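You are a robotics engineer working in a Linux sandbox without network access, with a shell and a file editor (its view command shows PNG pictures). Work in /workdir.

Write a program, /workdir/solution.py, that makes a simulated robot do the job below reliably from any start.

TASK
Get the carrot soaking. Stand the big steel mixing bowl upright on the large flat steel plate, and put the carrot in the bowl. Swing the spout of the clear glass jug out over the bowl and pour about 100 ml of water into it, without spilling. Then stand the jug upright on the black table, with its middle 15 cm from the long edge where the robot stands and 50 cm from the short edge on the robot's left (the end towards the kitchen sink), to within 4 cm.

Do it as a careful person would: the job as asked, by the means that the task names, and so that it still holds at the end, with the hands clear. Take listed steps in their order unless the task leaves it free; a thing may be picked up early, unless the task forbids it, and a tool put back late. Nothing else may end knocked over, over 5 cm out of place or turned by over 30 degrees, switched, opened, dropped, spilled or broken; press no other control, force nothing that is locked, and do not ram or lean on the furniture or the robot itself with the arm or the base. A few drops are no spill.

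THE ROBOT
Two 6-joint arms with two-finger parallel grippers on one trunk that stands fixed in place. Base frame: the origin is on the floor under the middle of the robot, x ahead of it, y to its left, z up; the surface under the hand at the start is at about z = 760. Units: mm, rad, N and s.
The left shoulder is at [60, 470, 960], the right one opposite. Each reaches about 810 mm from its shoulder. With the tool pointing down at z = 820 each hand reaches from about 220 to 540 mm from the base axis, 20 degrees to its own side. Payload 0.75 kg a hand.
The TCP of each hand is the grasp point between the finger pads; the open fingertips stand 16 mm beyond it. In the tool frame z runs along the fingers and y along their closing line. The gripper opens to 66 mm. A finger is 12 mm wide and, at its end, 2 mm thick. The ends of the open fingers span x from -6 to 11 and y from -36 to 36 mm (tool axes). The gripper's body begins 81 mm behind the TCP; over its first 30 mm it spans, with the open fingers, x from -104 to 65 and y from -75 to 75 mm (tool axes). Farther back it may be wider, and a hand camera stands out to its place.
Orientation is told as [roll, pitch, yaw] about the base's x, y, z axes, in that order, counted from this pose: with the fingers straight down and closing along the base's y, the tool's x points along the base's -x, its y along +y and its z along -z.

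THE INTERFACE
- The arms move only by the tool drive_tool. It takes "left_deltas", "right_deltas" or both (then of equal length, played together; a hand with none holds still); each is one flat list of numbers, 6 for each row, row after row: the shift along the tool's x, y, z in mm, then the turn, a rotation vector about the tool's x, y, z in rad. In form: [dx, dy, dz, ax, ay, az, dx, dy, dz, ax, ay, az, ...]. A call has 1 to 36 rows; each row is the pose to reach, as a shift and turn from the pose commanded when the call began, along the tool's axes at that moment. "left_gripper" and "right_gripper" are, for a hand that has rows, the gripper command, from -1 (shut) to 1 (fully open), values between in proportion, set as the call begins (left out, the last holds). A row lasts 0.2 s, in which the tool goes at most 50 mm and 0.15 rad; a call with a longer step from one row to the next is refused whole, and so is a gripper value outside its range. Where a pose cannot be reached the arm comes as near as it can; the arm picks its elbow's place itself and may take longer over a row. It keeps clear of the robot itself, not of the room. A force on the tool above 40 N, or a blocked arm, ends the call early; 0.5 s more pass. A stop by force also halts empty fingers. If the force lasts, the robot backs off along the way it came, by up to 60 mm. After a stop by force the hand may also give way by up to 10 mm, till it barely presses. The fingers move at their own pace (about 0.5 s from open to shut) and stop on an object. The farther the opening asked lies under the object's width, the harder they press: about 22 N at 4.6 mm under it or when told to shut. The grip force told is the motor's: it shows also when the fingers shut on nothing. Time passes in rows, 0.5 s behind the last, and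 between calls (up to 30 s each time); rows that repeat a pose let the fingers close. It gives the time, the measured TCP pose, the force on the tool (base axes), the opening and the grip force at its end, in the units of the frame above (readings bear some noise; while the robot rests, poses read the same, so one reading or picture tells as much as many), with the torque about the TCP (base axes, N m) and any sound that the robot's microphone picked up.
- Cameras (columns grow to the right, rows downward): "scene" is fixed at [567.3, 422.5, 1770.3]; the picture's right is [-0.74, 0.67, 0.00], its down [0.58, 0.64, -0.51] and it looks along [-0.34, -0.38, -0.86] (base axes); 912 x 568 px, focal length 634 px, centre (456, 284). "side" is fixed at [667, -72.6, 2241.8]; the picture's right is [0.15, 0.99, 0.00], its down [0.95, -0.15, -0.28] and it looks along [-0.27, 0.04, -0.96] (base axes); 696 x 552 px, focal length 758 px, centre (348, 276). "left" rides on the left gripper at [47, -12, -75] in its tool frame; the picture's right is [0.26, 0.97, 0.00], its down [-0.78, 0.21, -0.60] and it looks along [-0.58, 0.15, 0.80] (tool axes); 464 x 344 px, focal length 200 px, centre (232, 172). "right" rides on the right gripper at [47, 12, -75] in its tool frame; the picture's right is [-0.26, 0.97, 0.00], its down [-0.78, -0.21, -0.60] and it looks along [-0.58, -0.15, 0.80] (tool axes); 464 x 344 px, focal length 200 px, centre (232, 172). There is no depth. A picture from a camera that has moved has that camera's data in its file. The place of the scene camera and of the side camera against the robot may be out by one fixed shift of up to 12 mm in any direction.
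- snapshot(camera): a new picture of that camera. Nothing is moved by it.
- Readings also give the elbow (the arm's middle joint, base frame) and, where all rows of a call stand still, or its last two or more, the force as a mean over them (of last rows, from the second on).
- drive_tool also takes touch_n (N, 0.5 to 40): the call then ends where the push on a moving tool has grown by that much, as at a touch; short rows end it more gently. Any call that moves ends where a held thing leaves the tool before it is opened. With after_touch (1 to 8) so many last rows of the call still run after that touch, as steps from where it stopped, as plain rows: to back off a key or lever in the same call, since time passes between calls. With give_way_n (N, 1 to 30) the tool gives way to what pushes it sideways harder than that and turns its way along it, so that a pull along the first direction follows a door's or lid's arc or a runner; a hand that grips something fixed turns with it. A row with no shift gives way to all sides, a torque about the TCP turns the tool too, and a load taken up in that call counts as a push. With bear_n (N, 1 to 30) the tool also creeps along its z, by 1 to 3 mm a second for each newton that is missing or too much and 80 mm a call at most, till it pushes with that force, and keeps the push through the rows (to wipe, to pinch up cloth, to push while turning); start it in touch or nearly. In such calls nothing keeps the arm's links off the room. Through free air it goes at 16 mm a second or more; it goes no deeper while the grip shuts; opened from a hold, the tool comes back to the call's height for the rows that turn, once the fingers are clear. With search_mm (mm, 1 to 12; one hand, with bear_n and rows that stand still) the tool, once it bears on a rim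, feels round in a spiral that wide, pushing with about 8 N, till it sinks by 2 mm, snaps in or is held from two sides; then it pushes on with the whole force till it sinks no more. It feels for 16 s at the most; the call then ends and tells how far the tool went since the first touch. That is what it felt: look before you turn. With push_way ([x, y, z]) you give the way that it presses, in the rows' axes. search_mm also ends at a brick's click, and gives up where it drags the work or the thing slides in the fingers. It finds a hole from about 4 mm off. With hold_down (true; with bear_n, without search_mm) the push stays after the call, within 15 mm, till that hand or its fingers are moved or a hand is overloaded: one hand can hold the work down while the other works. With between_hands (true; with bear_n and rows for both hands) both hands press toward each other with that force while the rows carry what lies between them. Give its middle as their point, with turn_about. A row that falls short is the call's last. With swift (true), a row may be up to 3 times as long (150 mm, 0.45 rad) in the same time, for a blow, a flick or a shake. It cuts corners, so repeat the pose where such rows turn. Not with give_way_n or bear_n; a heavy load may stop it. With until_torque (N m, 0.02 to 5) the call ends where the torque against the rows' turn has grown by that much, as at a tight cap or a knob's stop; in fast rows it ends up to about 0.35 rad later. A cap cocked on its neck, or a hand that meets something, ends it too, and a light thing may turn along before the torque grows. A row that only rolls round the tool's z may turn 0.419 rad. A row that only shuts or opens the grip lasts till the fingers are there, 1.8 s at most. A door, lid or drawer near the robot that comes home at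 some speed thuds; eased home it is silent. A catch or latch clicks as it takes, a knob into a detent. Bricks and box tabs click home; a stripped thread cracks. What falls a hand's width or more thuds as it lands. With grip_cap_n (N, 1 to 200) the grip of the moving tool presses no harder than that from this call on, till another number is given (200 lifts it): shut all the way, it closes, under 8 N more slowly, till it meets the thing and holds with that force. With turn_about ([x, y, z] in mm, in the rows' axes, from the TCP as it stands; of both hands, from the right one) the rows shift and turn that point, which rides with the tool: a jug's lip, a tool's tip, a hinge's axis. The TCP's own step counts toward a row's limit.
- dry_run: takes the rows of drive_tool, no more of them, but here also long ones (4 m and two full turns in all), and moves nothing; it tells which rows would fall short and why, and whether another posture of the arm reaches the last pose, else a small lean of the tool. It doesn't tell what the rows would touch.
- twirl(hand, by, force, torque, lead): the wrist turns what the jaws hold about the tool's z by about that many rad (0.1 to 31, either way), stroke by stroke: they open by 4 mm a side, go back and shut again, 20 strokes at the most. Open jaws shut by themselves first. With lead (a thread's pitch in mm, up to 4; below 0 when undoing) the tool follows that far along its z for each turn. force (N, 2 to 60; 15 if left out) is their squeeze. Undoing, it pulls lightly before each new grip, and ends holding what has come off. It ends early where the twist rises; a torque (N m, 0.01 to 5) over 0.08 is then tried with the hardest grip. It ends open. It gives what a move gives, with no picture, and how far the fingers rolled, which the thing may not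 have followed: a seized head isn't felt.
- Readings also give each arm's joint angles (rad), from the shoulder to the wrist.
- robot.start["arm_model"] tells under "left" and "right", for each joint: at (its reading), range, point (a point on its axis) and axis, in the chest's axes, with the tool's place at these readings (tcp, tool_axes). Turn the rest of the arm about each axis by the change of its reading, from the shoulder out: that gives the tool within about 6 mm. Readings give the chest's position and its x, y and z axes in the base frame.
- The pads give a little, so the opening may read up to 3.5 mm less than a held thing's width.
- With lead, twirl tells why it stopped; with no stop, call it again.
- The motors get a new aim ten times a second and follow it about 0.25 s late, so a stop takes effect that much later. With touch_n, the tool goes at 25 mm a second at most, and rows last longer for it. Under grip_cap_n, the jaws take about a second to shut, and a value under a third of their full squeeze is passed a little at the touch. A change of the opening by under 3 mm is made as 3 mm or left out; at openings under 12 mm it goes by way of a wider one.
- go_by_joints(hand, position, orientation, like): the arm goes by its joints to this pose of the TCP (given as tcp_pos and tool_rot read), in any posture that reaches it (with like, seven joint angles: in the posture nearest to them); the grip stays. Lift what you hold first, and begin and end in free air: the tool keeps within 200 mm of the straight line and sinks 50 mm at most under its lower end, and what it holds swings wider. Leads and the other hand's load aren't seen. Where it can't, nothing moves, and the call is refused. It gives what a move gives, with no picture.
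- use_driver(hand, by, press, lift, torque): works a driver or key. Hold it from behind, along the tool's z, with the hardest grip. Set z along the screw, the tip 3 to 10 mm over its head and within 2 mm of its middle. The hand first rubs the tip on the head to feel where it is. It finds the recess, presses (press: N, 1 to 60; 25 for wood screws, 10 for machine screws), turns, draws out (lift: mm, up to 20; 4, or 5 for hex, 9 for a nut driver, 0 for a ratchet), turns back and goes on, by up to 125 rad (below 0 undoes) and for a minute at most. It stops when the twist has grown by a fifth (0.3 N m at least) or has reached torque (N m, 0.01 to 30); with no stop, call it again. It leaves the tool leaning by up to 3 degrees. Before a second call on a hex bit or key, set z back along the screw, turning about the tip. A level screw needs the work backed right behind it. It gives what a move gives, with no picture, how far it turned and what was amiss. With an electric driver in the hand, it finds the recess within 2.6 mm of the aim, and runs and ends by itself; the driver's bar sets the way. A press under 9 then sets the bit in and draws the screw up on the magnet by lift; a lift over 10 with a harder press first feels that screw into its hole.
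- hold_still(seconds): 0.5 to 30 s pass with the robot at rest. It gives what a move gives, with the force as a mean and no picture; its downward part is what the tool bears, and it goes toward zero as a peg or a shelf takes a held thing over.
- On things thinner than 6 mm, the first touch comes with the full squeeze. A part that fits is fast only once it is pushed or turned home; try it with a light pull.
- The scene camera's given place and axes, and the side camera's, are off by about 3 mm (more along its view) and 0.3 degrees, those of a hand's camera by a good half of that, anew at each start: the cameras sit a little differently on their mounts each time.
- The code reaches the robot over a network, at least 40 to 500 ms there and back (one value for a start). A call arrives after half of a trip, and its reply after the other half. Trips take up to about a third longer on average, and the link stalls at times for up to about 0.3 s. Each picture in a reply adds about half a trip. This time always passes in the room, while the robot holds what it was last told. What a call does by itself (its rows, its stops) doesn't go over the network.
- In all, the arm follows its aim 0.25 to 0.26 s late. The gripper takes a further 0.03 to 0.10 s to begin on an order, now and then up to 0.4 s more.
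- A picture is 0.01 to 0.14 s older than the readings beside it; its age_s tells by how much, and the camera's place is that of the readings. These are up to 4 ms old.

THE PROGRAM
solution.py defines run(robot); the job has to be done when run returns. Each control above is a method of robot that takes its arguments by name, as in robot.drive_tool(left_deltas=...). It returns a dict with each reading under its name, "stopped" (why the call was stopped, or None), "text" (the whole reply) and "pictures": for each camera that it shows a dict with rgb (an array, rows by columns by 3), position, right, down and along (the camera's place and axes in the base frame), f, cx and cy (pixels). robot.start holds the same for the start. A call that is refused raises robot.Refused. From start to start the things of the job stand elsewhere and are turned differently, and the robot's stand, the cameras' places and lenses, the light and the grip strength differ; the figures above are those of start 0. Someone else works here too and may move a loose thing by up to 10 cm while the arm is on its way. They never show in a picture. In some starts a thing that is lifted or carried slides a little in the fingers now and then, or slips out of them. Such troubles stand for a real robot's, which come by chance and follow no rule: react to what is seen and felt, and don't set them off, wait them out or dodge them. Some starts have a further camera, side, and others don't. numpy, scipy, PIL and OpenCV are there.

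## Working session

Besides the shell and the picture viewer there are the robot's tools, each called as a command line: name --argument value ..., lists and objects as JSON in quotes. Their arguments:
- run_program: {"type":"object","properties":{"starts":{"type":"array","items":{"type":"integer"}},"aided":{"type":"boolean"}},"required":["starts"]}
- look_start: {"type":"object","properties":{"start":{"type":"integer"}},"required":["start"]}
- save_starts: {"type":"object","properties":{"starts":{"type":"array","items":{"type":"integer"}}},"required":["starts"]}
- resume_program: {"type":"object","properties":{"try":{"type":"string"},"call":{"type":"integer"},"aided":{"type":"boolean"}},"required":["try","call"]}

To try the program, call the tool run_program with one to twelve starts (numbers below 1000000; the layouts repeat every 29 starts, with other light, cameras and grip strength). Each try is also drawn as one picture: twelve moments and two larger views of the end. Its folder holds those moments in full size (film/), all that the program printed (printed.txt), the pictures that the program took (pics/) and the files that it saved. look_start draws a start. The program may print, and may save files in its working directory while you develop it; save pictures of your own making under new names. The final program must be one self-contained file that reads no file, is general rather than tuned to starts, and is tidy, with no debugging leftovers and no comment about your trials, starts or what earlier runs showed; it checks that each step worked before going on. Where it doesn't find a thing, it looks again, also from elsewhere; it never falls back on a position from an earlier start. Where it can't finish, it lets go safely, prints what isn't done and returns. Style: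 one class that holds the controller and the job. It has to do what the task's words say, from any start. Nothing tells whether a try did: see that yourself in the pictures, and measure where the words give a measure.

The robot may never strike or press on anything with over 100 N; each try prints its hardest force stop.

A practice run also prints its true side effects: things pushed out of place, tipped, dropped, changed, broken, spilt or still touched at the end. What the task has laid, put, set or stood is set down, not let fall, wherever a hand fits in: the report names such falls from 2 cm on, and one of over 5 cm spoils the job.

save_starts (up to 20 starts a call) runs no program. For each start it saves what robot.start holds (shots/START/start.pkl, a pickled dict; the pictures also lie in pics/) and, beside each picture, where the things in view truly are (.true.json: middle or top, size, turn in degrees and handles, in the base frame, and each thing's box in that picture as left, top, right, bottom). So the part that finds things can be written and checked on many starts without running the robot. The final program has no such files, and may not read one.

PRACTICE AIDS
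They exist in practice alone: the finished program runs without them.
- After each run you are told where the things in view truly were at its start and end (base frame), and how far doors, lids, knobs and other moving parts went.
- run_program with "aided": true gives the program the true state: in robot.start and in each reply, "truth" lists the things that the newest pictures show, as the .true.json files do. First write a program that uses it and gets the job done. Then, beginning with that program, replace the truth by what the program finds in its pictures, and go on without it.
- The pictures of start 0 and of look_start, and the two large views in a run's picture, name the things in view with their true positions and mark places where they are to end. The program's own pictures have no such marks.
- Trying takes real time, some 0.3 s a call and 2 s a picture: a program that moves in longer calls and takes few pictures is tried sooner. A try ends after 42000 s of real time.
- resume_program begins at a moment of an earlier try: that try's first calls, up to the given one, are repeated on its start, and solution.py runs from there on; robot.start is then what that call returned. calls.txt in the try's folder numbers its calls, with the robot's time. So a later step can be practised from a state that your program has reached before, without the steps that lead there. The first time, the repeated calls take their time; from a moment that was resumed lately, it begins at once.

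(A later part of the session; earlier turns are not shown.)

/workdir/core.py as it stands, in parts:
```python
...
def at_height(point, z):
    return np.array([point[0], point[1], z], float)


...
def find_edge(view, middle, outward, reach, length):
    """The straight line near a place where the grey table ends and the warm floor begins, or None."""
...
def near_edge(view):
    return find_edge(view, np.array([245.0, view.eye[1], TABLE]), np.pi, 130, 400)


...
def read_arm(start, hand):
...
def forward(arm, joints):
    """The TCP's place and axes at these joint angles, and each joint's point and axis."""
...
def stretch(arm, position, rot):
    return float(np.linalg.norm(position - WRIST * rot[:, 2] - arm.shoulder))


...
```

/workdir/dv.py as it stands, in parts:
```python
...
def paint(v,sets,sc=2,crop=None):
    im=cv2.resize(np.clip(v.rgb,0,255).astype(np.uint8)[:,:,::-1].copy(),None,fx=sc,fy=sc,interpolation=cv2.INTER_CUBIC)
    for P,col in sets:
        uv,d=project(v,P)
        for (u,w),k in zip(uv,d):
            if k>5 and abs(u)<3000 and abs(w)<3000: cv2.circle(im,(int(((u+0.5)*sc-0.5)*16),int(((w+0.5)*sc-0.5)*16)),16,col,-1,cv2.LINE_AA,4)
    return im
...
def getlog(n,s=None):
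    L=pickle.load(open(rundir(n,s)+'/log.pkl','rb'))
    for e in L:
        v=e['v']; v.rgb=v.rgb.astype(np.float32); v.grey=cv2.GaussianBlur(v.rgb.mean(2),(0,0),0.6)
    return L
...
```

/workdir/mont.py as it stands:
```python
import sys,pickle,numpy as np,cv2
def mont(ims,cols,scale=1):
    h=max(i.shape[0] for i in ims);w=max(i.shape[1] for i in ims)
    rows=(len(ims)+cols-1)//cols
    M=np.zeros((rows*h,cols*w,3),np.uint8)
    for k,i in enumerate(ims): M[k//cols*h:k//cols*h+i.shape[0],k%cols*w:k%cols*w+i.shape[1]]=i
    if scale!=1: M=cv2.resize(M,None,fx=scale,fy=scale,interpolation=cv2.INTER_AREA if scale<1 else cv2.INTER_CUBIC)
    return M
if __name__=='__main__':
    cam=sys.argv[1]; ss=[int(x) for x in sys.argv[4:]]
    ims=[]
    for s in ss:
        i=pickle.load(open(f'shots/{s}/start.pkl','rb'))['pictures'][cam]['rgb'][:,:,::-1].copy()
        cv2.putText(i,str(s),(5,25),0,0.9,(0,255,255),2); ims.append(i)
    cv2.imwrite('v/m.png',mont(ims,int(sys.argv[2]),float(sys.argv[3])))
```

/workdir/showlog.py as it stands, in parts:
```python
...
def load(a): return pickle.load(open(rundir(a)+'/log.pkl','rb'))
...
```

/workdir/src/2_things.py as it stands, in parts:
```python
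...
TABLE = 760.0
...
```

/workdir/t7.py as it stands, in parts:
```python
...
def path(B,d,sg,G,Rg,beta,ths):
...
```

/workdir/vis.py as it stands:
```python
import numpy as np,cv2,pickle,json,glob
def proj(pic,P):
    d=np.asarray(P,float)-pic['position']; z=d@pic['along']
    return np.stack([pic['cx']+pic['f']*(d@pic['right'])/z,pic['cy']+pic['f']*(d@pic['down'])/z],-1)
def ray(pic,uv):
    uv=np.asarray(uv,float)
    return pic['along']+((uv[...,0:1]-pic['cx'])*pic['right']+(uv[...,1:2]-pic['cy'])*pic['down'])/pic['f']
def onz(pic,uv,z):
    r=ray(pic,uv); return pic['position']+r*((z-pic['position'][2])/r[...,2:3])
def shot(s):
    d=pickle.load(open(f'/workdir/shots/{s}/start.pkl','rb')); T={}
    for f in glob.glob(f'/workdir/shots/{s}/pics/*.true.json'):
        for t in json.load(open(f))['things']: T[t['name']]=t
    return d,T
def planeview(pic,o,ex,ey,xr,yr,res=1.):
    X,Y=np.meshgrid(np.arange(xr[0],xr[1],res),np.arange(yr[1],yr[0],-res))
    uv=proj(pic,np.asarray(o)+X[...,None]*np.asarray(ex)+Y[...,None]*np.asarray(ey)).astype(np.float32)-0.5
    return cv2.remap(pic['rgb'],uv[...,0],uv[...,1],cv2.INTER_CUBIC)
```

```bash
cd /workdir; ls runs/031_start34/pics/*.png | xargs -n1 basename | tr '\n' ' '; ls runs/031_start34/film; python - <<'E'
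import cv2,glob,numpy as np
fs=[f'runs/031_start34/pics/{n}.png' for n in ['000_side','038_right','041_right','043_right','061_left','063_right','066_right','076_left']]
ims=[cv2.resize(cv2.imread(f),(464,344)) for f in fs]
cv2.imwrite('v/m.png',np.vstack([np.hstack(ims[:4]),np.hstack(ims[4:])]))
E
grep -n snapshot runs/031_start34/calls.txt | head -24 | tr '\n' ';'
```

```text
000_left.png 000_right.png 000_scene.png 000_side.png 002_left.png 005_left.png 007_right.png 010_right.png 018_right.png 021_left.png 024_left.png 035_left.png 038_right.png 041_right.png 043_right.png 061_left.png 063_right.png 066_right.png 076_left.png 088_left.png 091_left.png 095_right.png 097_left.png 100_left.png 107_left.png 109_left.png 111_right.png 116_left.png 118_left.png 121_right.png 122_right.png 126_right.png 130_right.png 133_right.png 136_right.png 140_right.png 143_right.png 146_right.png 150_right.png 153_right.png 156_right.png 160_right.png 166_right.png 173_right.png 178_left.png 188_left.png 00_0s.png
01_21s.png
02_39s.png
03_55s.png
04_78s.png
05_99s.png
06_122s.png
07_148s.png
08_176s.png
09_210s.png
10_252s.png
11_299s.png
2:2 1.6 s snapshot;4:4 9.8 s snapshot;6:6 11.9 s snapshot;8:8 16.0 s snapshot;15:15 25.9 s snapshot;17:17 28.3 s snapshot;19:19 34.1 s snapshot;28:28 49.8 s snapshot;30:30 52.3 s snapshot;32:32 55.1 s snapshot;34:34 57.5 s snapshot;48:48 88.5 s snapshot;50:50 91.1 s snapshot;52:52 94.3 s snapshot;60:60 108.3 s snapshot;69:69 130.2 s snapshot;71:71 138.4 s snapshot;74:74 148.4 s snapshot;76:76 151.3 s snapshot;78:78 156.3 s snapshot;84:84 164.6 s snapshot;86:86 167.1 s snapshot;88:88 171.6 s snapshot;92:92 180.5 s snapshot;
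```

View /workdir/v/m.png

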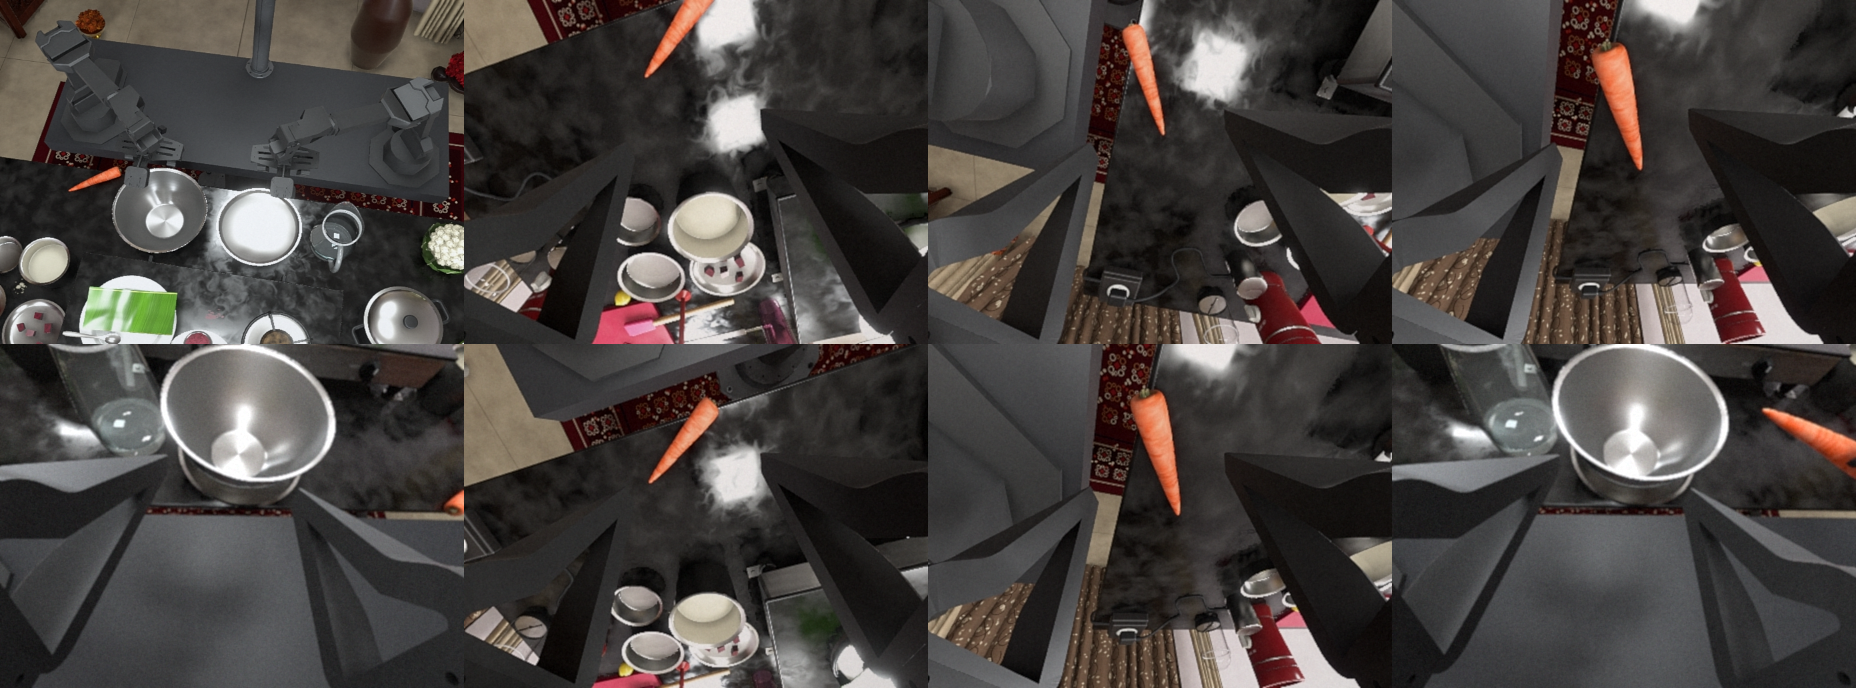

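```bash
cd /workdir; cat > solution.py <<'E'
import sys; sys.path.insert(0,'/workdir')
import dbg
class C(dbg.Dbg):
    def find_place(s): raise SystemError
def run(robot): dbg.run(robot,C)
E
```

```text
(no output)
```

run_program --starts '[34]' --aided true

```text
start 34: the program ran to its end; ended at 169 s after 89 calls; force stops 0; side effects: none; picture: runs/032_start34/film.png
truly, at the start (base frame, mm): steel mixing bowl middle [360.0, -200.0, 822.0], turned 90.0 degrees; large steel plate middle [337.0, 77.0, 772.0], turned -88.0 degrees; carrot middle [263.0, -440.0, 776.0], turned 123.0 degrees; glass jug middle [386.0, 285.0, 873.0], turned -180.0 degrees; black glass table top [350.0, -100.0, 760.0], turned 90.0 degrees; big burner knob middle [510.0, -197.0, 843.0], turned to 0.0 degrees (shut 0.0, open 160.0); small burner knob middle [510.0, 163.0, 843.0], turned to 0.0 degrees (shut 0.0, open 160.0); banana leaf middle [659.0, -197.0, 950.0], its own corners [[721.0, -299.0, 954.0], [702.0, -86.0, 955.0], [598.0, -95.0, 959.0], [616.0, -308.0, 958.0]], 100% lying open; white plate middle [685.0, -197.0, 944.0], turned 90.0 degrees
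truly, at the end (base frame, mm): steel mixing bowl middle [338.0, 83.0, 826.0], turned 92.0 degrees; large steel plate middle [337.0, 78.0, 772.0], turned -88.0 degrees; carrot middle [342.0, 102.0, 809.0], turned -118.0 degrees; glass jug middle [386.0, 285.0, 873.0], turned -180.0 degrees; black glass table top [350.0, -100.0, 760.0], turned 90.0 degrees; batter tub middle [555.0, -475.0, 813.0], turned 90.0 degrees; small burner knob middle [510.0, 163.0, 843.0], turned to 0.0 degrees (shut 0.0, open 160.0)
truly, parts that move: big burner knob turns from 0 (shut) to 160 (open) degrees: 0 at the start, 0 to 0 on the way, 0 at the end; small burner knob turns from 0 (shut) to 160 (open) degrees: 0 at the start, 0 to 0 on the way, 0 at the end
           ~~~~~~~~~~~~^^^^^^^^^^^^^^^^^^^^^^^^^^^^
  File "/workdir/core.py", line 1169, in attempt
    step()
    ~~~~^^
  File "solution.py", line 4, in find_place
    def find_place(s): raise SystemError
                       ^^^^^^^^^^^^^^^^^
SystemError
```

```bash
cd /workdir; cat runs/032_start34/dbg.txt | cut -c1-220 | head -40
```

```text
[2 2s] locate plate [335.2  71.5 782.9] 0.99/0.72 plate [337, 77, 772] y-88 t0 z760
[4 10s] plate [319.   71.5 782. ] 0.96/0.97 plate [337, 77, 772] y-88 t0 z760 stove 505
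[6 12s] locate bowl [ 364.4 -198.8  882. ] 0.94/0.82 bowl [360, -200, 822] y90 t0 z760
[13 24s] take bowl right err [1.7 0.4 5.4] w 12.9 F 33.3 [ 356.5 -202.8  882.2] -2 bowl [364, -194, 829] y90 t1 z762
[15 26s] held True [ -1.  123.7  13.5] [ -0.8  18.8 -54.1] tilt 0.5 [ 358.5 -202.3  926.6] bowl [362, -197, 868] y90 t0 z805
[17 28s] plate [319.3  71.8 782. ] 0.97/0.97 plate [337, 77, 772] y-88 t0 z760 stove 505
[19 34s] plate [321.1  71.5 782. ] 0.75/0.44 plate [337, 77, 772] y-88 t0 z760 stove 505 bowl [304.1  66.8 950.3] t1.8 bowl [320, 72, 892] y92 t2 z824
[28 50s] plate [321.1  71.5 782. ] None plate [337, 78, 772] y-88 t0 z760 stove 505 bowl [322.1  76.1 886.2] t0.4 bowl [337, 82, 826] y92 t0 z764
[39 65s] take carrot right err [-6.4  1.5 31.1] w 0.0 F 24.5 [ 242.5 -413.6  780. ] 123 carrot [263, -440, 776] y123 t0 z760
Trying to put the carrot in the bowl: the fingers have missed the carrot.
[48 89s] sight_bowl left [321.9  76.7 885.9] 0.95/0.92 bowl [337, 82, 826] y92 t0 z764 carrot [263, -440, 776] y123 t0 z760
[57 102s] take carrot right err [-2.5  0.8 22.2] w 0.0 F 23.6 [ 243.2 -414.   780. ] 123 carrot [267, -437, 776] y123 t17 z756
Trying to put the carrot in the bowl: the fingers have missed the carrot.
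[66 126s] sight_bowl left [322.3  76.6 885.7] 0.94/0.89 bowl [337, 82, 826] y92 t0 z764 carrot [264, -439, 776] y122 t0 z760
[75 139s] take carrot right err [-0.3  0.3 -0.3] w 26.9 F 33.1 [ 244.3 -413.   780. ] 122 carrot [267, -438, 776] y120 t1 z760
[78 146s] sight_bowl left [322.5  77.  885.8] 0.95/0.88 bowl [337, 82, 826] y92 t0 z764 carrot [235, -124, 946] y-119 t10 z918
[89 169s] sight_bowl left [322.9  78.4 885.2] 0.92/0.87 bowl [338, 83, 826] y92 t0 z764 carrot [342, 102, 809] y-118 t20 z766
Traceback (most recent call last):
  File "/workdir/dbg.py", line 58, in run
    try: c.run()
         ~~~~~^^
  File "/workdir/core.py", line 1182, in run
    if not self.attempt(name, step, 6, self.let_go):
           ~~~~~~~~~~~~^^^^^^^^^^^^^^^^^^^^^^^^^^^^
  File "/workdir/core.py", line 1169, in attempt
    step()
    ~~~~^^
  File "solution.py", line 4, in find_place
    def find_place(s): raise SystemError
                       ^^^^^^^^^^^^^^^^^
SystemError
```

```bash
cd /workdir; python - <<'E'
import pickle,numpy as np
M=pickle.load(open('runs/032_start34/mem.pkl','rb'))
for n,name,k,r in M['calls']:
    if 33<=n<=41 or 53<=n<=57 or 71<=n<=75:
        print(n,name,len(k.get('right_deltas',[]))//6,np.round(r['right_tcp_pos']),np.round(r['right_tool_rot'],2),np.round(r['right_joint angles'],2),np.round(r['right_force']),r['stopped'])
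        if n in(36,38,55): print(r['text'][:700])
print(M['arm_model']['right']['range'])
E
```

```text
33 drive_tool 6 [ 225. -389.  917.] [ 0.09 -0.16 -0.96] [ 0.62 -0.54  0.    2.58 -0.18  1.03  1.67] [10.  6.  1.] NoneTraceback (most recent call last):
  File "<stdin>", line 5, in <module>
KeyError: 'right_tcp_pos'
```

```bash
cd /workdir; python - <<'E'
import pickle,numpy as np
M=pickle.load(open('runs/032_start34/mem.pkl','rb'))
for n,name,k,r in M['calls']:
    if (33<=n<=41 or 53<=n<=57 or 71<=n<=75) and name!='snapshot':
        print(n,name,len(k.get('right_deltas',[]))//6,np.round(r['right_tcp_pos']),np.round(r['right_tool_rot'],2),np.round(r['right_joint angles'],2),np.round(r['right_force']),r['stopped'], np.round(k['right_deltas'][-6:],2))
        if n in(36,38,55): print(r['text'][:900])
print(M['arm_model']['right']['range'])
E
```

```text
33 drive_tool 6 [ 225. -389.  917.] [ 0.09 -0.16 -0.96] [ 0.62 -0.54  0.    2.58 -0.18  1.03  1.67] [10.  6.  1.] None [ 7.8130e+01 -8.8800e+00  1.4301e+02 -1.0000e-02 -3.6000e-01 -6.0000e-02]
35 drive_tool 4 [ 243. -408.  828.] [ 0.07 -0.14 -0.92] [ 0.46 -0.22  0.    2.72 -0.24  0.56  1.58] [2. 2. 7.] None [-1.255e+01 -9.010e+00  9.484e+01  3.000e-02  2.000e-02 -4.000e-02]
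36 drive_tool 5 [ 244. -409.  816.] [ 0.07 -0.14 -0.93] [ 0.44 -0.16  0.    2.73 -0.26  0.49  1.59] [3. 0. 8.] None [ 1.880e+00  1.080e+00  4.543e+01 -1.000e-02  1.000e-02  2.000e-02]
time_s: 60.5
left_tcp_pos: [118.6, 127.2, 1028.2]
left_tool_rot: [-0.115, 0.967, 2.839]
left_force: [-0.9, -2.9, -1.4]
left_wrist_torque: [0.0, 0.03, 0.0]
left_gripper_width: 65.9
left_grasp_force: 0.0
left_joint angles: [1.89, -0.005, 0.0, 1.986, -0.963, 1.464, -1.225]
left_elbow: [42.0, 414.9, 1260.0]
right_tcp_pos: [244.5, -409.2, 815.8]
right_tool_rot: [0.071, -0.138, -0.93]
right_force: [2.7, 0.1, 7.7]
right_wrist_torque: [-0.16, 0.29, -0.09]
right_gripper_width: 65.9
right_grasp_force: 0.0
right_joint angles: [0.442, -0.159, 0.0, 2.73, -0.258, 0.487, 1.59]
right_elbow: [70.0, -464.9, 1265.9]
right hand out of reach, approached as far as the arm can: row 2 (row 2: the arm would meet the robot's body; short by 7.0 mm and 0.0 rad)
right joints allow a turn about the tool's z of: [0.0, -2.269]
chest position: [0.2, -0.0, 960.1]
chest axes: [[1.0, 0.0, 0.0], [0.0, 1.0, 0.0], [0.0, 0.0, 
37 drive_tool 4 [ 244. -409.  816.] [ 0.07 -0.14 -0.93] [ 0.44 -0.16  0.    2.73 -0.26  0.48  1.59] [ 2. -0.  8.] None [ 1.57e+00  1.81e+00  3.32e+01 -1.00e-02  1.00e-02 -0.00e+00]
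38 drive_tool 4 [ 244. -409.  815.] [ 0.07 -0.14 -0.93] [ 0.44 -0.16  0.    2.73 -0.26  0.48  1.59] [ 1. -1.  7.] None [ 1.440e+00  2.150e+00  3.304e+01 -1.000e-02  1.000e-02 -0.000e+00]
time_s: 62.3
left_tcp_pos: [118.6, 127.2, 1028.3]
left_tool_rot: [-0.115, 0.967, 2.839]
left_force: [-0.8, -2.3, -1.2]
left_wrist_torque: [-0.03, 0.05, 0.0]
left_gripper_width: 65.9
left_grasp_force: 0.1
left_joint angles: [1.89, -0.005, 0.0, 1.986, -0.963, 1.464, -1.225]
left_elbow: [42.0, 414.9, 1260.0]
right_tcp_pos: [244.0, -409.4, 815.4]
right_tool_rot: [0.07, -0.138, -0.929]
right_force: [1.2, -0.8, 7.4]
right_wrist_torque: [-0.17, 0.26, -0.1]
right_gripper_width: 65.9
right_grasp_force: 0.1
right_joint angles: [0.443, -0.157, 0.0, 2.731, -0.26, 0.485, 1.592]
right_elbow: [70.9, -464.9, 1266.1]
right hand out of reach, approached as far as the arm can: row 1 (row 1: the arm would meet the robot's body; short by 8.0 mm and 0.0 rad)
right joints allow a turn about the tool's z of: [0.0, -2.269]
chest position: [0.2, -0.0, 960.1]
chest axes: [[1.0, 0.0, 0.0], [0.0, 1.0, 0.0], [0.0, 0.
39 drive_tool 7 [ 243. -409.  815.] [ 0.07 -0.14 -0.92] [ 0.44 -0.16  0.    2.73 -0.26  0.48  1.59] [0. 1. 4.] None [0. 0. 0. 0. 0. 0.]Traceback (most recent call last):
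  File "<stdin>", line 5, in <module>
KeyError: 'right_deltas'
```

```bash
cd /workdir; python - <<'E'
import pickle,numpy as np,glob,re,collections
np.set_printoptions(suppress=True,linewidth=200)
M=pickle.load(open('runs/032_start34/mem.pkl','rb'))
for n,name,k,r in M['calls']:
    if (40<=n<=47 or 53<=n<=57 or 69<=n<=77) and 'right_deltas' in k:
        print(n,name,len(k.get('right_deltas',[]))//6,np.round(r['right_tcp_pos']),np.round(r['right_tool_rot'],2),np.round(r['right_joint angles'],2),np.round(r['right_force']),[l[50:200] for l in r['text'].split('\n') if 'out of reach' in l])
print(M['arm_model']['right']['range'])
# all earlier runs: out-of-reach notes
for f in sorted(glob.glob('runs/0[23]*/mem.pkl')):
    M=pickle.load(open(f,'rb'))
    for n,name,k,r in M['calls']:
        for l in r['text'].split('\n'):
            if 'out of reach' in l:
                h=l.split()[0]
                print(f[5:17],n,h,np.round(r[h+'_tcp_pos']),np.round(r[h+'_joint angles'],2),l[57:190])
E
```

```text
42 drive_tool 5 [ 242. -410.  814.] [ 0.06 -0.14 -0.92] [ 0.44 -0.16  0.    2.74 -0.26  0.49  1.59] [-5. -2.  0.] []
43 drive_tool 3 [ 235. -406.  877.] [ 0.07 -0.15 -0.93] [ 0.49 -0.43  0.    2.66 -0.18  0.83  1.54] [  1.  -2. -11.] []
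44 drive_tool 6 [ 202. -422. 1047.] [ 0.07 -0.15 -0.96] [ 0.52 -0.78  0.    2.25 -0.15  1.58  1.47] [ 1. -0. -8.] []
45 drive_tool 9 [ 301. -484. 1136.] [-0.04  0.02  0.01] [-0.02 -0.35  0.    1.67 -0.04  1.83 -0.05] [-10.   1. -11.] []
46 drive_tool 3 [ 302. -484. 1136.] [-0.04  0.02  0.02] [-0.02 -0.34  0.    1.67 -0.04  1.83 -0.06] [ -8.   0. -10.] []
53 drive_tool 4 [ 244. -410.  830.] [ 0.08 -0.14 -0.93] [ 0.44 -0.23  0.    2.72 -0.23  0.56  1.56] [1. 2. 7.] []
54 drive_tool 5 [ 248. -409.  806.] [ 0.08 -0.13 -0.93] [ 0.42 -0.1   0.    2.73 -0.27  0.42  1.59] [2. 3. 8.] ["arm can: row 3 (row 3: the arm would meet the robot's body; short by 5.0 mm and 0.0 rad)"]
55 drive_tool 3 [ 248. -410.  806.] [ 0.08 -0.13 -0.93] [ 0.42 -0.1   0.    2.74 -0.27  0.42  1.59] [2. 4. 8.] ["arm can: row 1 (row 1: the arm would meet the robot's body; short by 8.0 mm and 0.0 rad)"]
56 drive_tool 3 [ 247. -410.  805.] [ 0.08 -0.13 -0.93] [ 0.42 -0.1   0.    2.74 -0.27  0.42  1.59] [1. 2. 7.] ["arm can: row 1 (row 1: the arm would meet the robot's body; short by 7.0 mm and 0.0 rad)"]
57 drive_tool 7 [ 248. -410.  806.] [ 0.08 -0.13 -0.94] [ 0.42 -0.11  0.    2.74 -0.27  0.42  1.6 ] [ 0.  0. 10.] []
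69 drive_tool 11 [ 226. -384.  916.] [ 0.09 -0.15 -0.96] [ 0.64 -0.52  0.    2.57 -0.18  1.02  1.69] [10.  6.  2.] []
71 drive_tool 4 [ 246. -409.  828.] [ 0.07 -0.14 -0.94] [ 0.45 -0.21  0.    2.71 -0.24  0.56  1.59] [2. 2. 8.] []
72 drive_tool 5 [ 248. -409.  807.] [ 0.08 -0.13 -0.95] [ 0.43 -0.11  0.    2.73 -0.28  0.43  1.63] [3. 0. 9.] ["arm can: row 3 (row 3: the arm would meet the robot's body; short by 6.0 mm and 0.0 rad)"]
73 drive_tool 3 [ 248. -409.  806.] [ 0.08 -0.14 -0.95] [ 0.43 -0.1   0.    2.73 -0.28  0.42  1.63] [2. 1. 8.] ["arm can: row 1 (row 1: the arm would meet the robot's body; short by 8.0 mm and 0.0 rad)"]
74 drive_tool 3 [ 252. -408.  783.] [ 0.09 -0.13 -0.94] [ 0.41  0.02  0.    2.74 -0.36  0.29  1.7 ] [3. 2. 7.] []
75 drive_tool 7 [ 251. -408.  782.] [ 0.08 -0.12 -0.94] [ 0.41  0.03  0.    2.74 -0.37  0.28  1.7 ] [ 0. -2.  4.] []
76 drive_tool 6 [ 242. -408.  855.] [ 0.08 -0.14 -0.94] [ 0.46 -0.34  0.    2.69 -0.19  0.7   1.53] [ -0.  -1. -12.] []
77 drive_tool 18 [ 222. -150.  947.] [-0.05 -0.23  1.16] [ 1.13 -0.07  0.    2.06 -0.05  0.92 -0.  ] [ -5. -12.  -4.] []
[[-3.05433, 3.05433], [-1.81514, 1.22173], [0.0, 0.0], [0.03491, 3.10669], [-3.05433, 3.05433], [-1.8326, 2.19911], [-3.05433, 3.05433]]Traceback (most recent call last):
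  File "<stdin>", line 10, in <module>
EOFError: Ran out of input
```

```bash
cd /workdir; python - <<'E'
import pickle,numpy as np,glob,re,collections
np.set_printoptions(suppress=True,linewidth=200)
for f in sorted(glob.glob('runs/0[23]*/mem.pkl')):
    try: M=pickle.load(open(f,'rb'))
    except Exception: continue
    for n,name,k,r in M['calls']:
        for l in r['text'].split('\n'):
            if 'out of reach' in l and '032' not in f:
                h=l.split()[0]
                print(f[5:17],n,h,np.round(r[h+'_tcp_pos']),np.round(r[h+'_joint angles'],2),l[57:170])
E
cat lay.py; python lay.py 2>&1 | head -40
```

```text
from dv import *
def truth(s):
    T={}
    for f in glob.glob(f'/workdir/shots/{s}/pics/*.true.json'):
        for t in json.load(open(f))['things']: T[t['name']]=t
    return T
def layout(s):
    T=truth(s); j=T['glass jug']
    return Record(plate=np.array(T['large steel plate']['centre']),jug=np.array(j['centre'])+26.4*heading(j['yaw']*DEG),yaw=j['yaw'],bowl=np.array(T['steel mixing bowl']['centre']),
      carrot=T.get('carrot',{}).get('centre'),goal=np.array(T['black glass table']['top'])+[20,470,0])
if __name__=='__main__':
  for s in range(29):
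    l=layout(s); p=l.plate
    print(s,'plate',p[:2],'dL %.0f dR %.0f'%(apart(p,[60,470]),apart(p,[60,-470])),'brg %.0f'%(bearing(np.array([60,470,0])-p)/DEG),'jug',l.jug[:2],'dL %.0f'%apart(l.jug,[60,470]),'yaw',l.yaw,'bowl',l.bowl[:2],'dR %.0f'%apart(l.bowl,[60,-470]),'carrot',l.carrot and l.carrot[:2],'goal',l.goal[:2])
0 plate [370.  70.] dL 506 dR 623 brg 128 jug [359.6 285. ] dL 352 yaw -180.0 bowl [ 360. -200.] dR 404 carrot [352.0, -434.0] goal [370. 370.]
1 plate [331.  76.] dL 478 dR 610 brg 125 jug [270.6 310.5] dL 264 yaw 179.0 bowl [ 360. -200.] dR 404 carrot [334.0, -441.0] goal [370. 370.]
2 plate [370.  20.] dL 546 dR 580 brg 125 jug [316.4 222.6] dL 356 yaw -3.0 bowl [ 360. -250.] dR 372 carrot [378.0, -468.0] goal [370. 320.]
3 plate [420.  70.] dL 538 dR 649 brg 132 jug [409.6 285. ] dL 396 yaw -180.0 bowl [ 410. -200.] dR 442 carrot [441.0, -410.0] goal [420. 370.]
4 plate [390.  79.] dL 512 dR 641 brg 130 jug [307.  312.1] dL 293 yaw -79.0 bowl [ 360. -223.] dR 389 carrot [280.0, -470.0] goal [370. 370.]
5 plate [337.  77.] dL 481 dR 613 brg 125 jug [359.6 285. ] dL 352 yaw -180.0 bowl [ 360. -200.] dR 404 carrot [263.0, -440.0] goal [370. 370.]
6 plate [363. 176.] dL 422 dR 714 brg 136 jug [316.1 401.7] dL 265 yaw 8.0 bowl [ 323. -169.] dR 400 carrot [338.0, -375.0] goal [370. 470.]
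7 plate [331. 180.] dL 397 dR 704 brg 133 jug [359.6 385. ] dL 311 yaw -180.0 bowl [ 358. -111.] dR 467 carrot [291.0, -393.0] goal [370. 470.]
8 plate [370.  70.] dL 506 dR 623 brg 128 jug [359.6 285. ] dL 352 yaw -180.0 bowl [ 360. -200.] dR 404 carrot [323.0, -427.0] goal [370. 370.]
9 plate [370.  70.] dL 506 dR 623 brg 128 jug [359.6 285. ] dL 352 yaw -180.0 bowl [ 360. -200.] dR 404 carrot [332.0, -466.0] goal [370. 370.]
10 plate [370.  70.] dL 506 dR 623 brg 128 jug [359.6 285. ] dL 352 yaw -180.0 bowl [ 360. -200.] dR 404 carrot [365.0, -512.0] goal [370. 370.]
11 plate [354.  76.] dL 492 dR 620 brg 127 jug [359.6 285. ] dL 352 yaw -180.0 bowl [ 360. -200.] dR 404 carrot [295.0, -403.0] goal [370. 370.]
12 plate [370.  70.] dL 506 dR 623 brg 128 jug [359.6 285. ] dL 352 yaw -180.0 bowl [ 357. -208.] dR 396 carrot [282.0, -433.0] goal [370. 370.]
13 plate [370. 170.] dL 431 dR 711 brg 136 jug [359.6 385. ] dL 311 yaw -180.0 bowl [ 352. -129.] dR 449 carrot [415.0, -381.0] goal [370. 470.]
14 plate [370.  70.] dL 506 dR 623 brg 128 jug [359.6 285. ] dL 352 yaw -180.0 bowl [ 360. -233.] dR 382 carrot [311.0, -478.0] goal [370. 370.]
15 plate [370.  70.] dL 506 dR 623 brg 128 jug [359.6 285. ] dL 352 yaw -180.0 bowl [ 360. -200.] dR 404 carrot [328.0, -442.0] goal [370. 370.]
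16 plate [370. 120.] dL 468 dR 666 brg 132 jug [359.6 335. ] dL 329 yaw -180.0 bowl [ 360. -150.] dR 439 carrot [352.0, -364.0] goal [370. 420.]
17 plate [370. 120.] dL 468 dR 666 brg 132 jug [350.1 330.9] dL 322 yaw -81.0 bowl [ 360. -150.] dR 439 carrot [371.0, -408.0] goal [370. 420.]
18 plate [393.  24.] dL 557 dR 596 brg 127 jug [359.6 235. ] dL 381 yaw -180.0 bowl [ 362. -259.] dR 368 carrot [304.0, -465.0] goal [370. 320.]
19 plate [374.  25.] dL 545 dR 586 brg 125 jug [359.6 235. ] dL 381 yaw -180.0 bowl [ 317. -272.] dR 324 carrot [366.0, -491.0] goal [370. 320.]
20 plate [413.  84.] dL 523 dR 657 brg 132 jug [359.6 285. ] dL 352 yaw -180.0 bowl [ 348. -209.] dR 389 carrot [293.0, -449.0] goal [370. 370.]
21 plate [370.  70.] dL 506 dR 623 brg 128 jug [359.6 285. ] dL 352 yaw -180.0 bowl [ 347. -229.] dR 375 carrot [379.0, -455.0] goal [370. 370.]
22 plate [370.  70.] dL 506 dR 623 brg 128 jug [359.6 285. ] dL 352 yaw -180.0 bowl [ 360. -200.] dR 404 carrot [354.0, -472.0] goal [370. 370.]
23 plate [370.  70.] dL 506 dR 623 brg 128 jug [359.6 285. ] dL 352 yaw -180.0 bowl [ 360. -200.] dR 404 carrot [294.0, -426.0] goal [370. 370.]
24 plate [399.  35.] dL 551 dR 608 brg 128 jug [318.8 255.7] dL 336 yaw -86.0 bowl [ 320. -269.] dR 329 carrot [341.0, -497.0] goal [370. 320.]
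25 plate [370. 120.] dL 468 dR 666 brg 132 jug [310.2 357.8] dL 274 yaw -83.0 bowl [ 330. -173.] dR 401 carrot [390.0, -432.0] goal [370. 420.]
26 plate [370. 120.] dL 468 dR 666 brg 132 jug [329.4 348.9] dL 295 yaw 2.0 bowl [ 339. -152.] dR 423 carrot [285.0, -337.0] goal [370. 420.]
27 plate [420.  70.] dL 538 dR 649 brg 132 jug [336.  356.9] dL 298 yaw 101.0 bowl [ 410. -200.] dR 442 carrot [378.0, -489.0] goal [420. 370.]
28 plate [355.   1.] dL 554 dR 556 brg 122 jug [288.2 293.7] dL 288 yaw -96.0 bowl [ 346. -279.] dR 344 carrot [306.0, -539.0] goal [370. 320.]
```

```bash
cd /workdir; grep -h survey runs/023*/dbg.txt runs/029*/dbg.txt | cut -c1-200; cat dv.py pick.py; python - <<'E'
from dv import *
import pickle
s=pickle.load(open('shots/0/start.pkl','rb'))
a=read_arm(s,'right')
for e in (2.3,2.4,2.5,2.6,2.7,2.73):
    j=np.array([0,0,e,0,.5,0]); p,r=forward(a,j)[:2]; print(e,round(stretch(a,p,r)))
E
```

```text
[55 102s] survey [375.  355.6 760. ] [370. 370. 760.] None None jug [297, 310, 873] y179 t0 z760
[138 257s] survey [375.  357.8 760. ] [370. 370. 760.] [355.5 361.6 953.5] 0.88/1.00 jug [383, 363, 873] y-172 t0 z760
[54 97s] survey [368.7 303.8 760. ] [370. 320. 760.] None None jug [290, 224, 873] y-3 t0 z760
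[141 250s] survey [371. 306. 760.] [370. 320. 760.] [357.4 305.6 953.7] 0.93/1.00 jug [388, 305, 873] y-171 t0 z760
[66 132s] survey None [420. 370. 760.] [333.9 361.4 959.4] 0.97/0.62 jug [341, 331, 873] y101 t0 z760
[68 135s] survey [419.  360.2 760. ] [420. 370. 760.] None None jug [341, 331, 873] y101 t0 z760
[149 284s] survey [421. 362. 760.] [420. 370. 760.] [413.5 357.2 954.3] 0.90/0.94 jug [440, 357, 873] y-174 t0 z760
[53 101s] survey [369.1 350.2 760. ] [370. 370. 760.] [306.8 309.2 957.6] 0.82/0.25 jug [302, 338, 873] y-79 t0 z760
[134 244s] survey [371.  352.2 760. ] [370. 370. 760.] [387.3 356.6 954.4] 0.94/0.68 jug [363, 357, 873] y1 t0 z760
[72 136s] survey [377.  457.8 760. ] [370. 470. 760.] [315.8 404.7 955.3] 0.97/0.60 jug [290, 398, 873] y8 t0 z760
[156 279s] survey [373.  458.2 760. ] [370. 470. 760.] [358.  462.7 953.3] 0.94/1.00 jug [387, 463, 873] y-174 t0 z760
[78 153s] survey [375. 446. 760.] [370. 470. 760.] [364.  381.8 956.3] 0.88/0.89 jug [386, 385, 873] y-180 t0 z760
[53 100s] survey [382.3 409.8 760. ] [370. 420. 760.] [359.3 332.5 959.6] 0.98/0.46 jug [346, 357, 873] y-81 t0 z760
[56 95s] survey [369.  402.2 760. ] [370. 420. 760.] [331.3 348.9 961.1] 0.97/0.52 jug [303, 348, 873] y2 t0 z760
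[59 136s] survey [366.7 306.  760. ] [370. 320. 760.] None None jug [291, 320, 873] y-96 t0 z760
[87 164s] survey [375.8 467.6 760. ] [370. 470. 760.] [359.7 388.  954.7] 0.97/1.00 jug [386, 385, 873] y-180 t0 z760
from core import *
import core,pickle,json,glob,time
from vis import shot
from mont import mont
def view_of(pic,cam):
    f=[] if cam not in('left','right') else [np.array(o)*[1 if cam=='left' else -1,1]+[0 if cam=='left' else 463,0] for o in OPEN_FINGERS]
    return prepare(pic,f)
def paint(v,sets,sc=2,crop=None):
    im=cv2.resize(np.clip(v.rgb,0,255).astype(np.uint8)[:,:,::-1].copy(),None,fx=sc,fy=sc,interpolation=cv2.INTER_CUBIC)
    for P,col in sets:
        uv,d=project(v,P)
        for (u,w),k in zip(uv,d):
            if k>5 and abs(u)<3000 and abs(w)<3000: cv2.circle(im,(int(((u+0.5)*sc-0.5)*16),int(((w+0.5)*sc-0.5)*16)),16,col,-1,cv2.LINE_AA,4)
    return im
def pts(shape,f): return f.position+shape.points@f.rot.T
def T_(T,n): return [v for k,v in T.items() if n in k][0]
def rundir(a,s=None): return sorted(glob.glob(f'/workdir/runs/{int(a):03d}_start{"*" if s is None else s}'))[0]
def loadpic(path):
    p=json.load(open(path[:-4]+'.json')); p['rgb']=cv2.imread(path)[:,:,::-1].copy(); return view_of(p,path[:-4].split('_')[-1])
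def label(im,t): cv2.putText(im,str(t),(5,18),0,0.6,(0,255,255),2); return im
np.set_printoptions(suppress=True,precision=1,linewidth=200)
def getlog(n,s=None):
    L=pickle.load(open(rundir(n,s)+'/log.pkl','rb'))
    for e in L:
        v=e['v']; v.rgb=v.rgb.astype(np.float32); v.grey=cv2.GaussianBlur(v.rgb.mean(2),(0,0),0.6)
    return L
def show(n,s,idx=None,cols=4,sc=1,out='v/m.png'):
    L=getlog(n,s); ims=[]
    for k in (idx if idx is not None else range(len(L))):
        if k>=len(L): break
        e=L[k]; im=paint(e['v'],[],sc); m=cv2.resize(e['v'].free,None,fx=sc,fy=sc,interpolation=0)
        cv2.drawContours(im,cv2.findContours(m,cv2.RETR_LIST,cv2.CHAIN_APPROX_SIMPLE)[0],-1,(0,160,0),1)
        ims.append(label(im,f"{k%len(L)} [{e['n']}] {e['hand'][0]} {e['by'][:30]}"))
    cv2.imwrite(out,mont(ims,cols))
def getmem(run,st): return pickle.load(open(rundir(run,st)+'/mem.pkl','rb'))
def rawview(e,M):
    r=M['calls'][e['n']-2][3]; h=e['hand']
    p=np.array(r[h+'_tcp_pos']); R=Rotation.from_euler('xyz',r[h+'_tool_rot']).as_matrix()@DOWN
    m=M['mem'].get(e['n']-1); q=inverse(m['read_arms'][h],p,R,np.array(r[h+'_joint angles'])[JOINTS])[0]
    tp,tR=e['pose']; fix=R@tR.T
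    v=Record(**vars(e['v'])); v.eye=p+fix@(v.eye-tp); v.axes=v.axes@fix.T; return v
# python pick.py RUN:START:pattern[:slice] ...
import sys,re
from dv import *
ims=[]
for a in sys.argv[1:]:
    p=a.split(':'); L=list(enumerate(getlog(int(p[0]),int(p[1])))); S=[(k,e) for k,e in L if re.search(p[2],e['by'])]
    if len(p)>3: S=[S[int(i)] for i in p[3].split(',') if -len(S)<=int(i)<len(S)]
    for k,e in S:
        im=paint(e['v'],[],1); ims.append(label(im,f"s{p[1]} {k} [{e['n']}] {e['by'][:22]}"))
cv2.imwrite('v/m.png',mont(ims,min(4,len(ims))))
2.3 300
2.4 274
2.5 246
2.6 218
2.7 190
2.73 181
```

```bash
cd /workdir; python - <<'E'
from dv import *
ims=[]
for run,st in ((23,4),(29,13),(23,2),(29,17)):
    L=[e for e in getlog(run,st) if e['by'].startswith('survey')]
    e=L[0]; v=e['v']; t=e['T']['black glass table']; print(t)
    gx,gy=t['top'][0]+20,t['top'][1]+470
    line=np.array([[x,gy+500,760] for x in range(int(gx-150),700,20)]+[[gx-150,y,760] for y in range(200,int(gy+500),20)],float)
    n=near_edge(v); l=find_edge(v, at_height([n.point[0] + 170, 890.0], TABLE), np.pi / 2, 200, 170)
    print(n,l)
    fl=np.array([l.point+np.cross(Z,l.out)*k for k in range(-170,170,20)]+[n.point+np.cross(Z,n.out)*k for k in range(-300,300,20)])
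    ims.append(paint(v,[(line,(0,255,0)),(fl,(0,0,255))],2))
cv2.imwrite('v/m.png',mont(ims,2))
E
```

```text
{'name': 'black glass table', 'top': [350.0, -100.0, 760.0], 'size': [1220.0, 230.0], 'yaw': 90.0}
namespace(point=array([223. , 563.1, 760. ]), out=array([-1.,  0.,  0.]), score=np.float64(0.3935969959605824)) namespace(point=array([392.7, 850. , 760. ]), out=array([0., 1., 0.]), score=np.float64(0.24771943203238553))
{'name': 'black glass table', 'top': [350.0, 0.0, 760.0], 'size': [1220.0, 230.0], 'yaw': 90.0}
namespace(point=array([223. , 558.9, 760. ]), out=array([-1.,  0.,  0.]), score=np.float64(0.4989803859165737)) namespace(point=array([393.8, 938. , 760. ]), out=array([0., 1., 0.]), score=np.float64(0.2897388736406962))
{'name': 'black glass table', 'top': [350.0, -150.0, 760.0], 'size': [1220.0, 230.0], 'yaw': 90.0}
namespace(point=array([223. , 564.1, 760. ]), out=array([-1.,  0.,  0.]), score=np.float64(0.3814185408295178)) namespace(point=array([391.5, 802. , 760. ]), out=array([0., 1., 0.]), score=np.float64(0.2653525670369466))
{'name': 'black glass table', 'top': [350.0, -50.0, 760.0], 'size': [1220.0, 230.0], 'yaw': 90.0}
namespace(point=array([231. , 564.1, 760. ]), out=array([-1., -0.,  0.]), score=np.float64(0.42087640380859376)) namespace(point=array([400.8, 908. , 760. ]), out=array([-0.,  1.,  0.]), score=np.float64(0.25875067710876465))
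```

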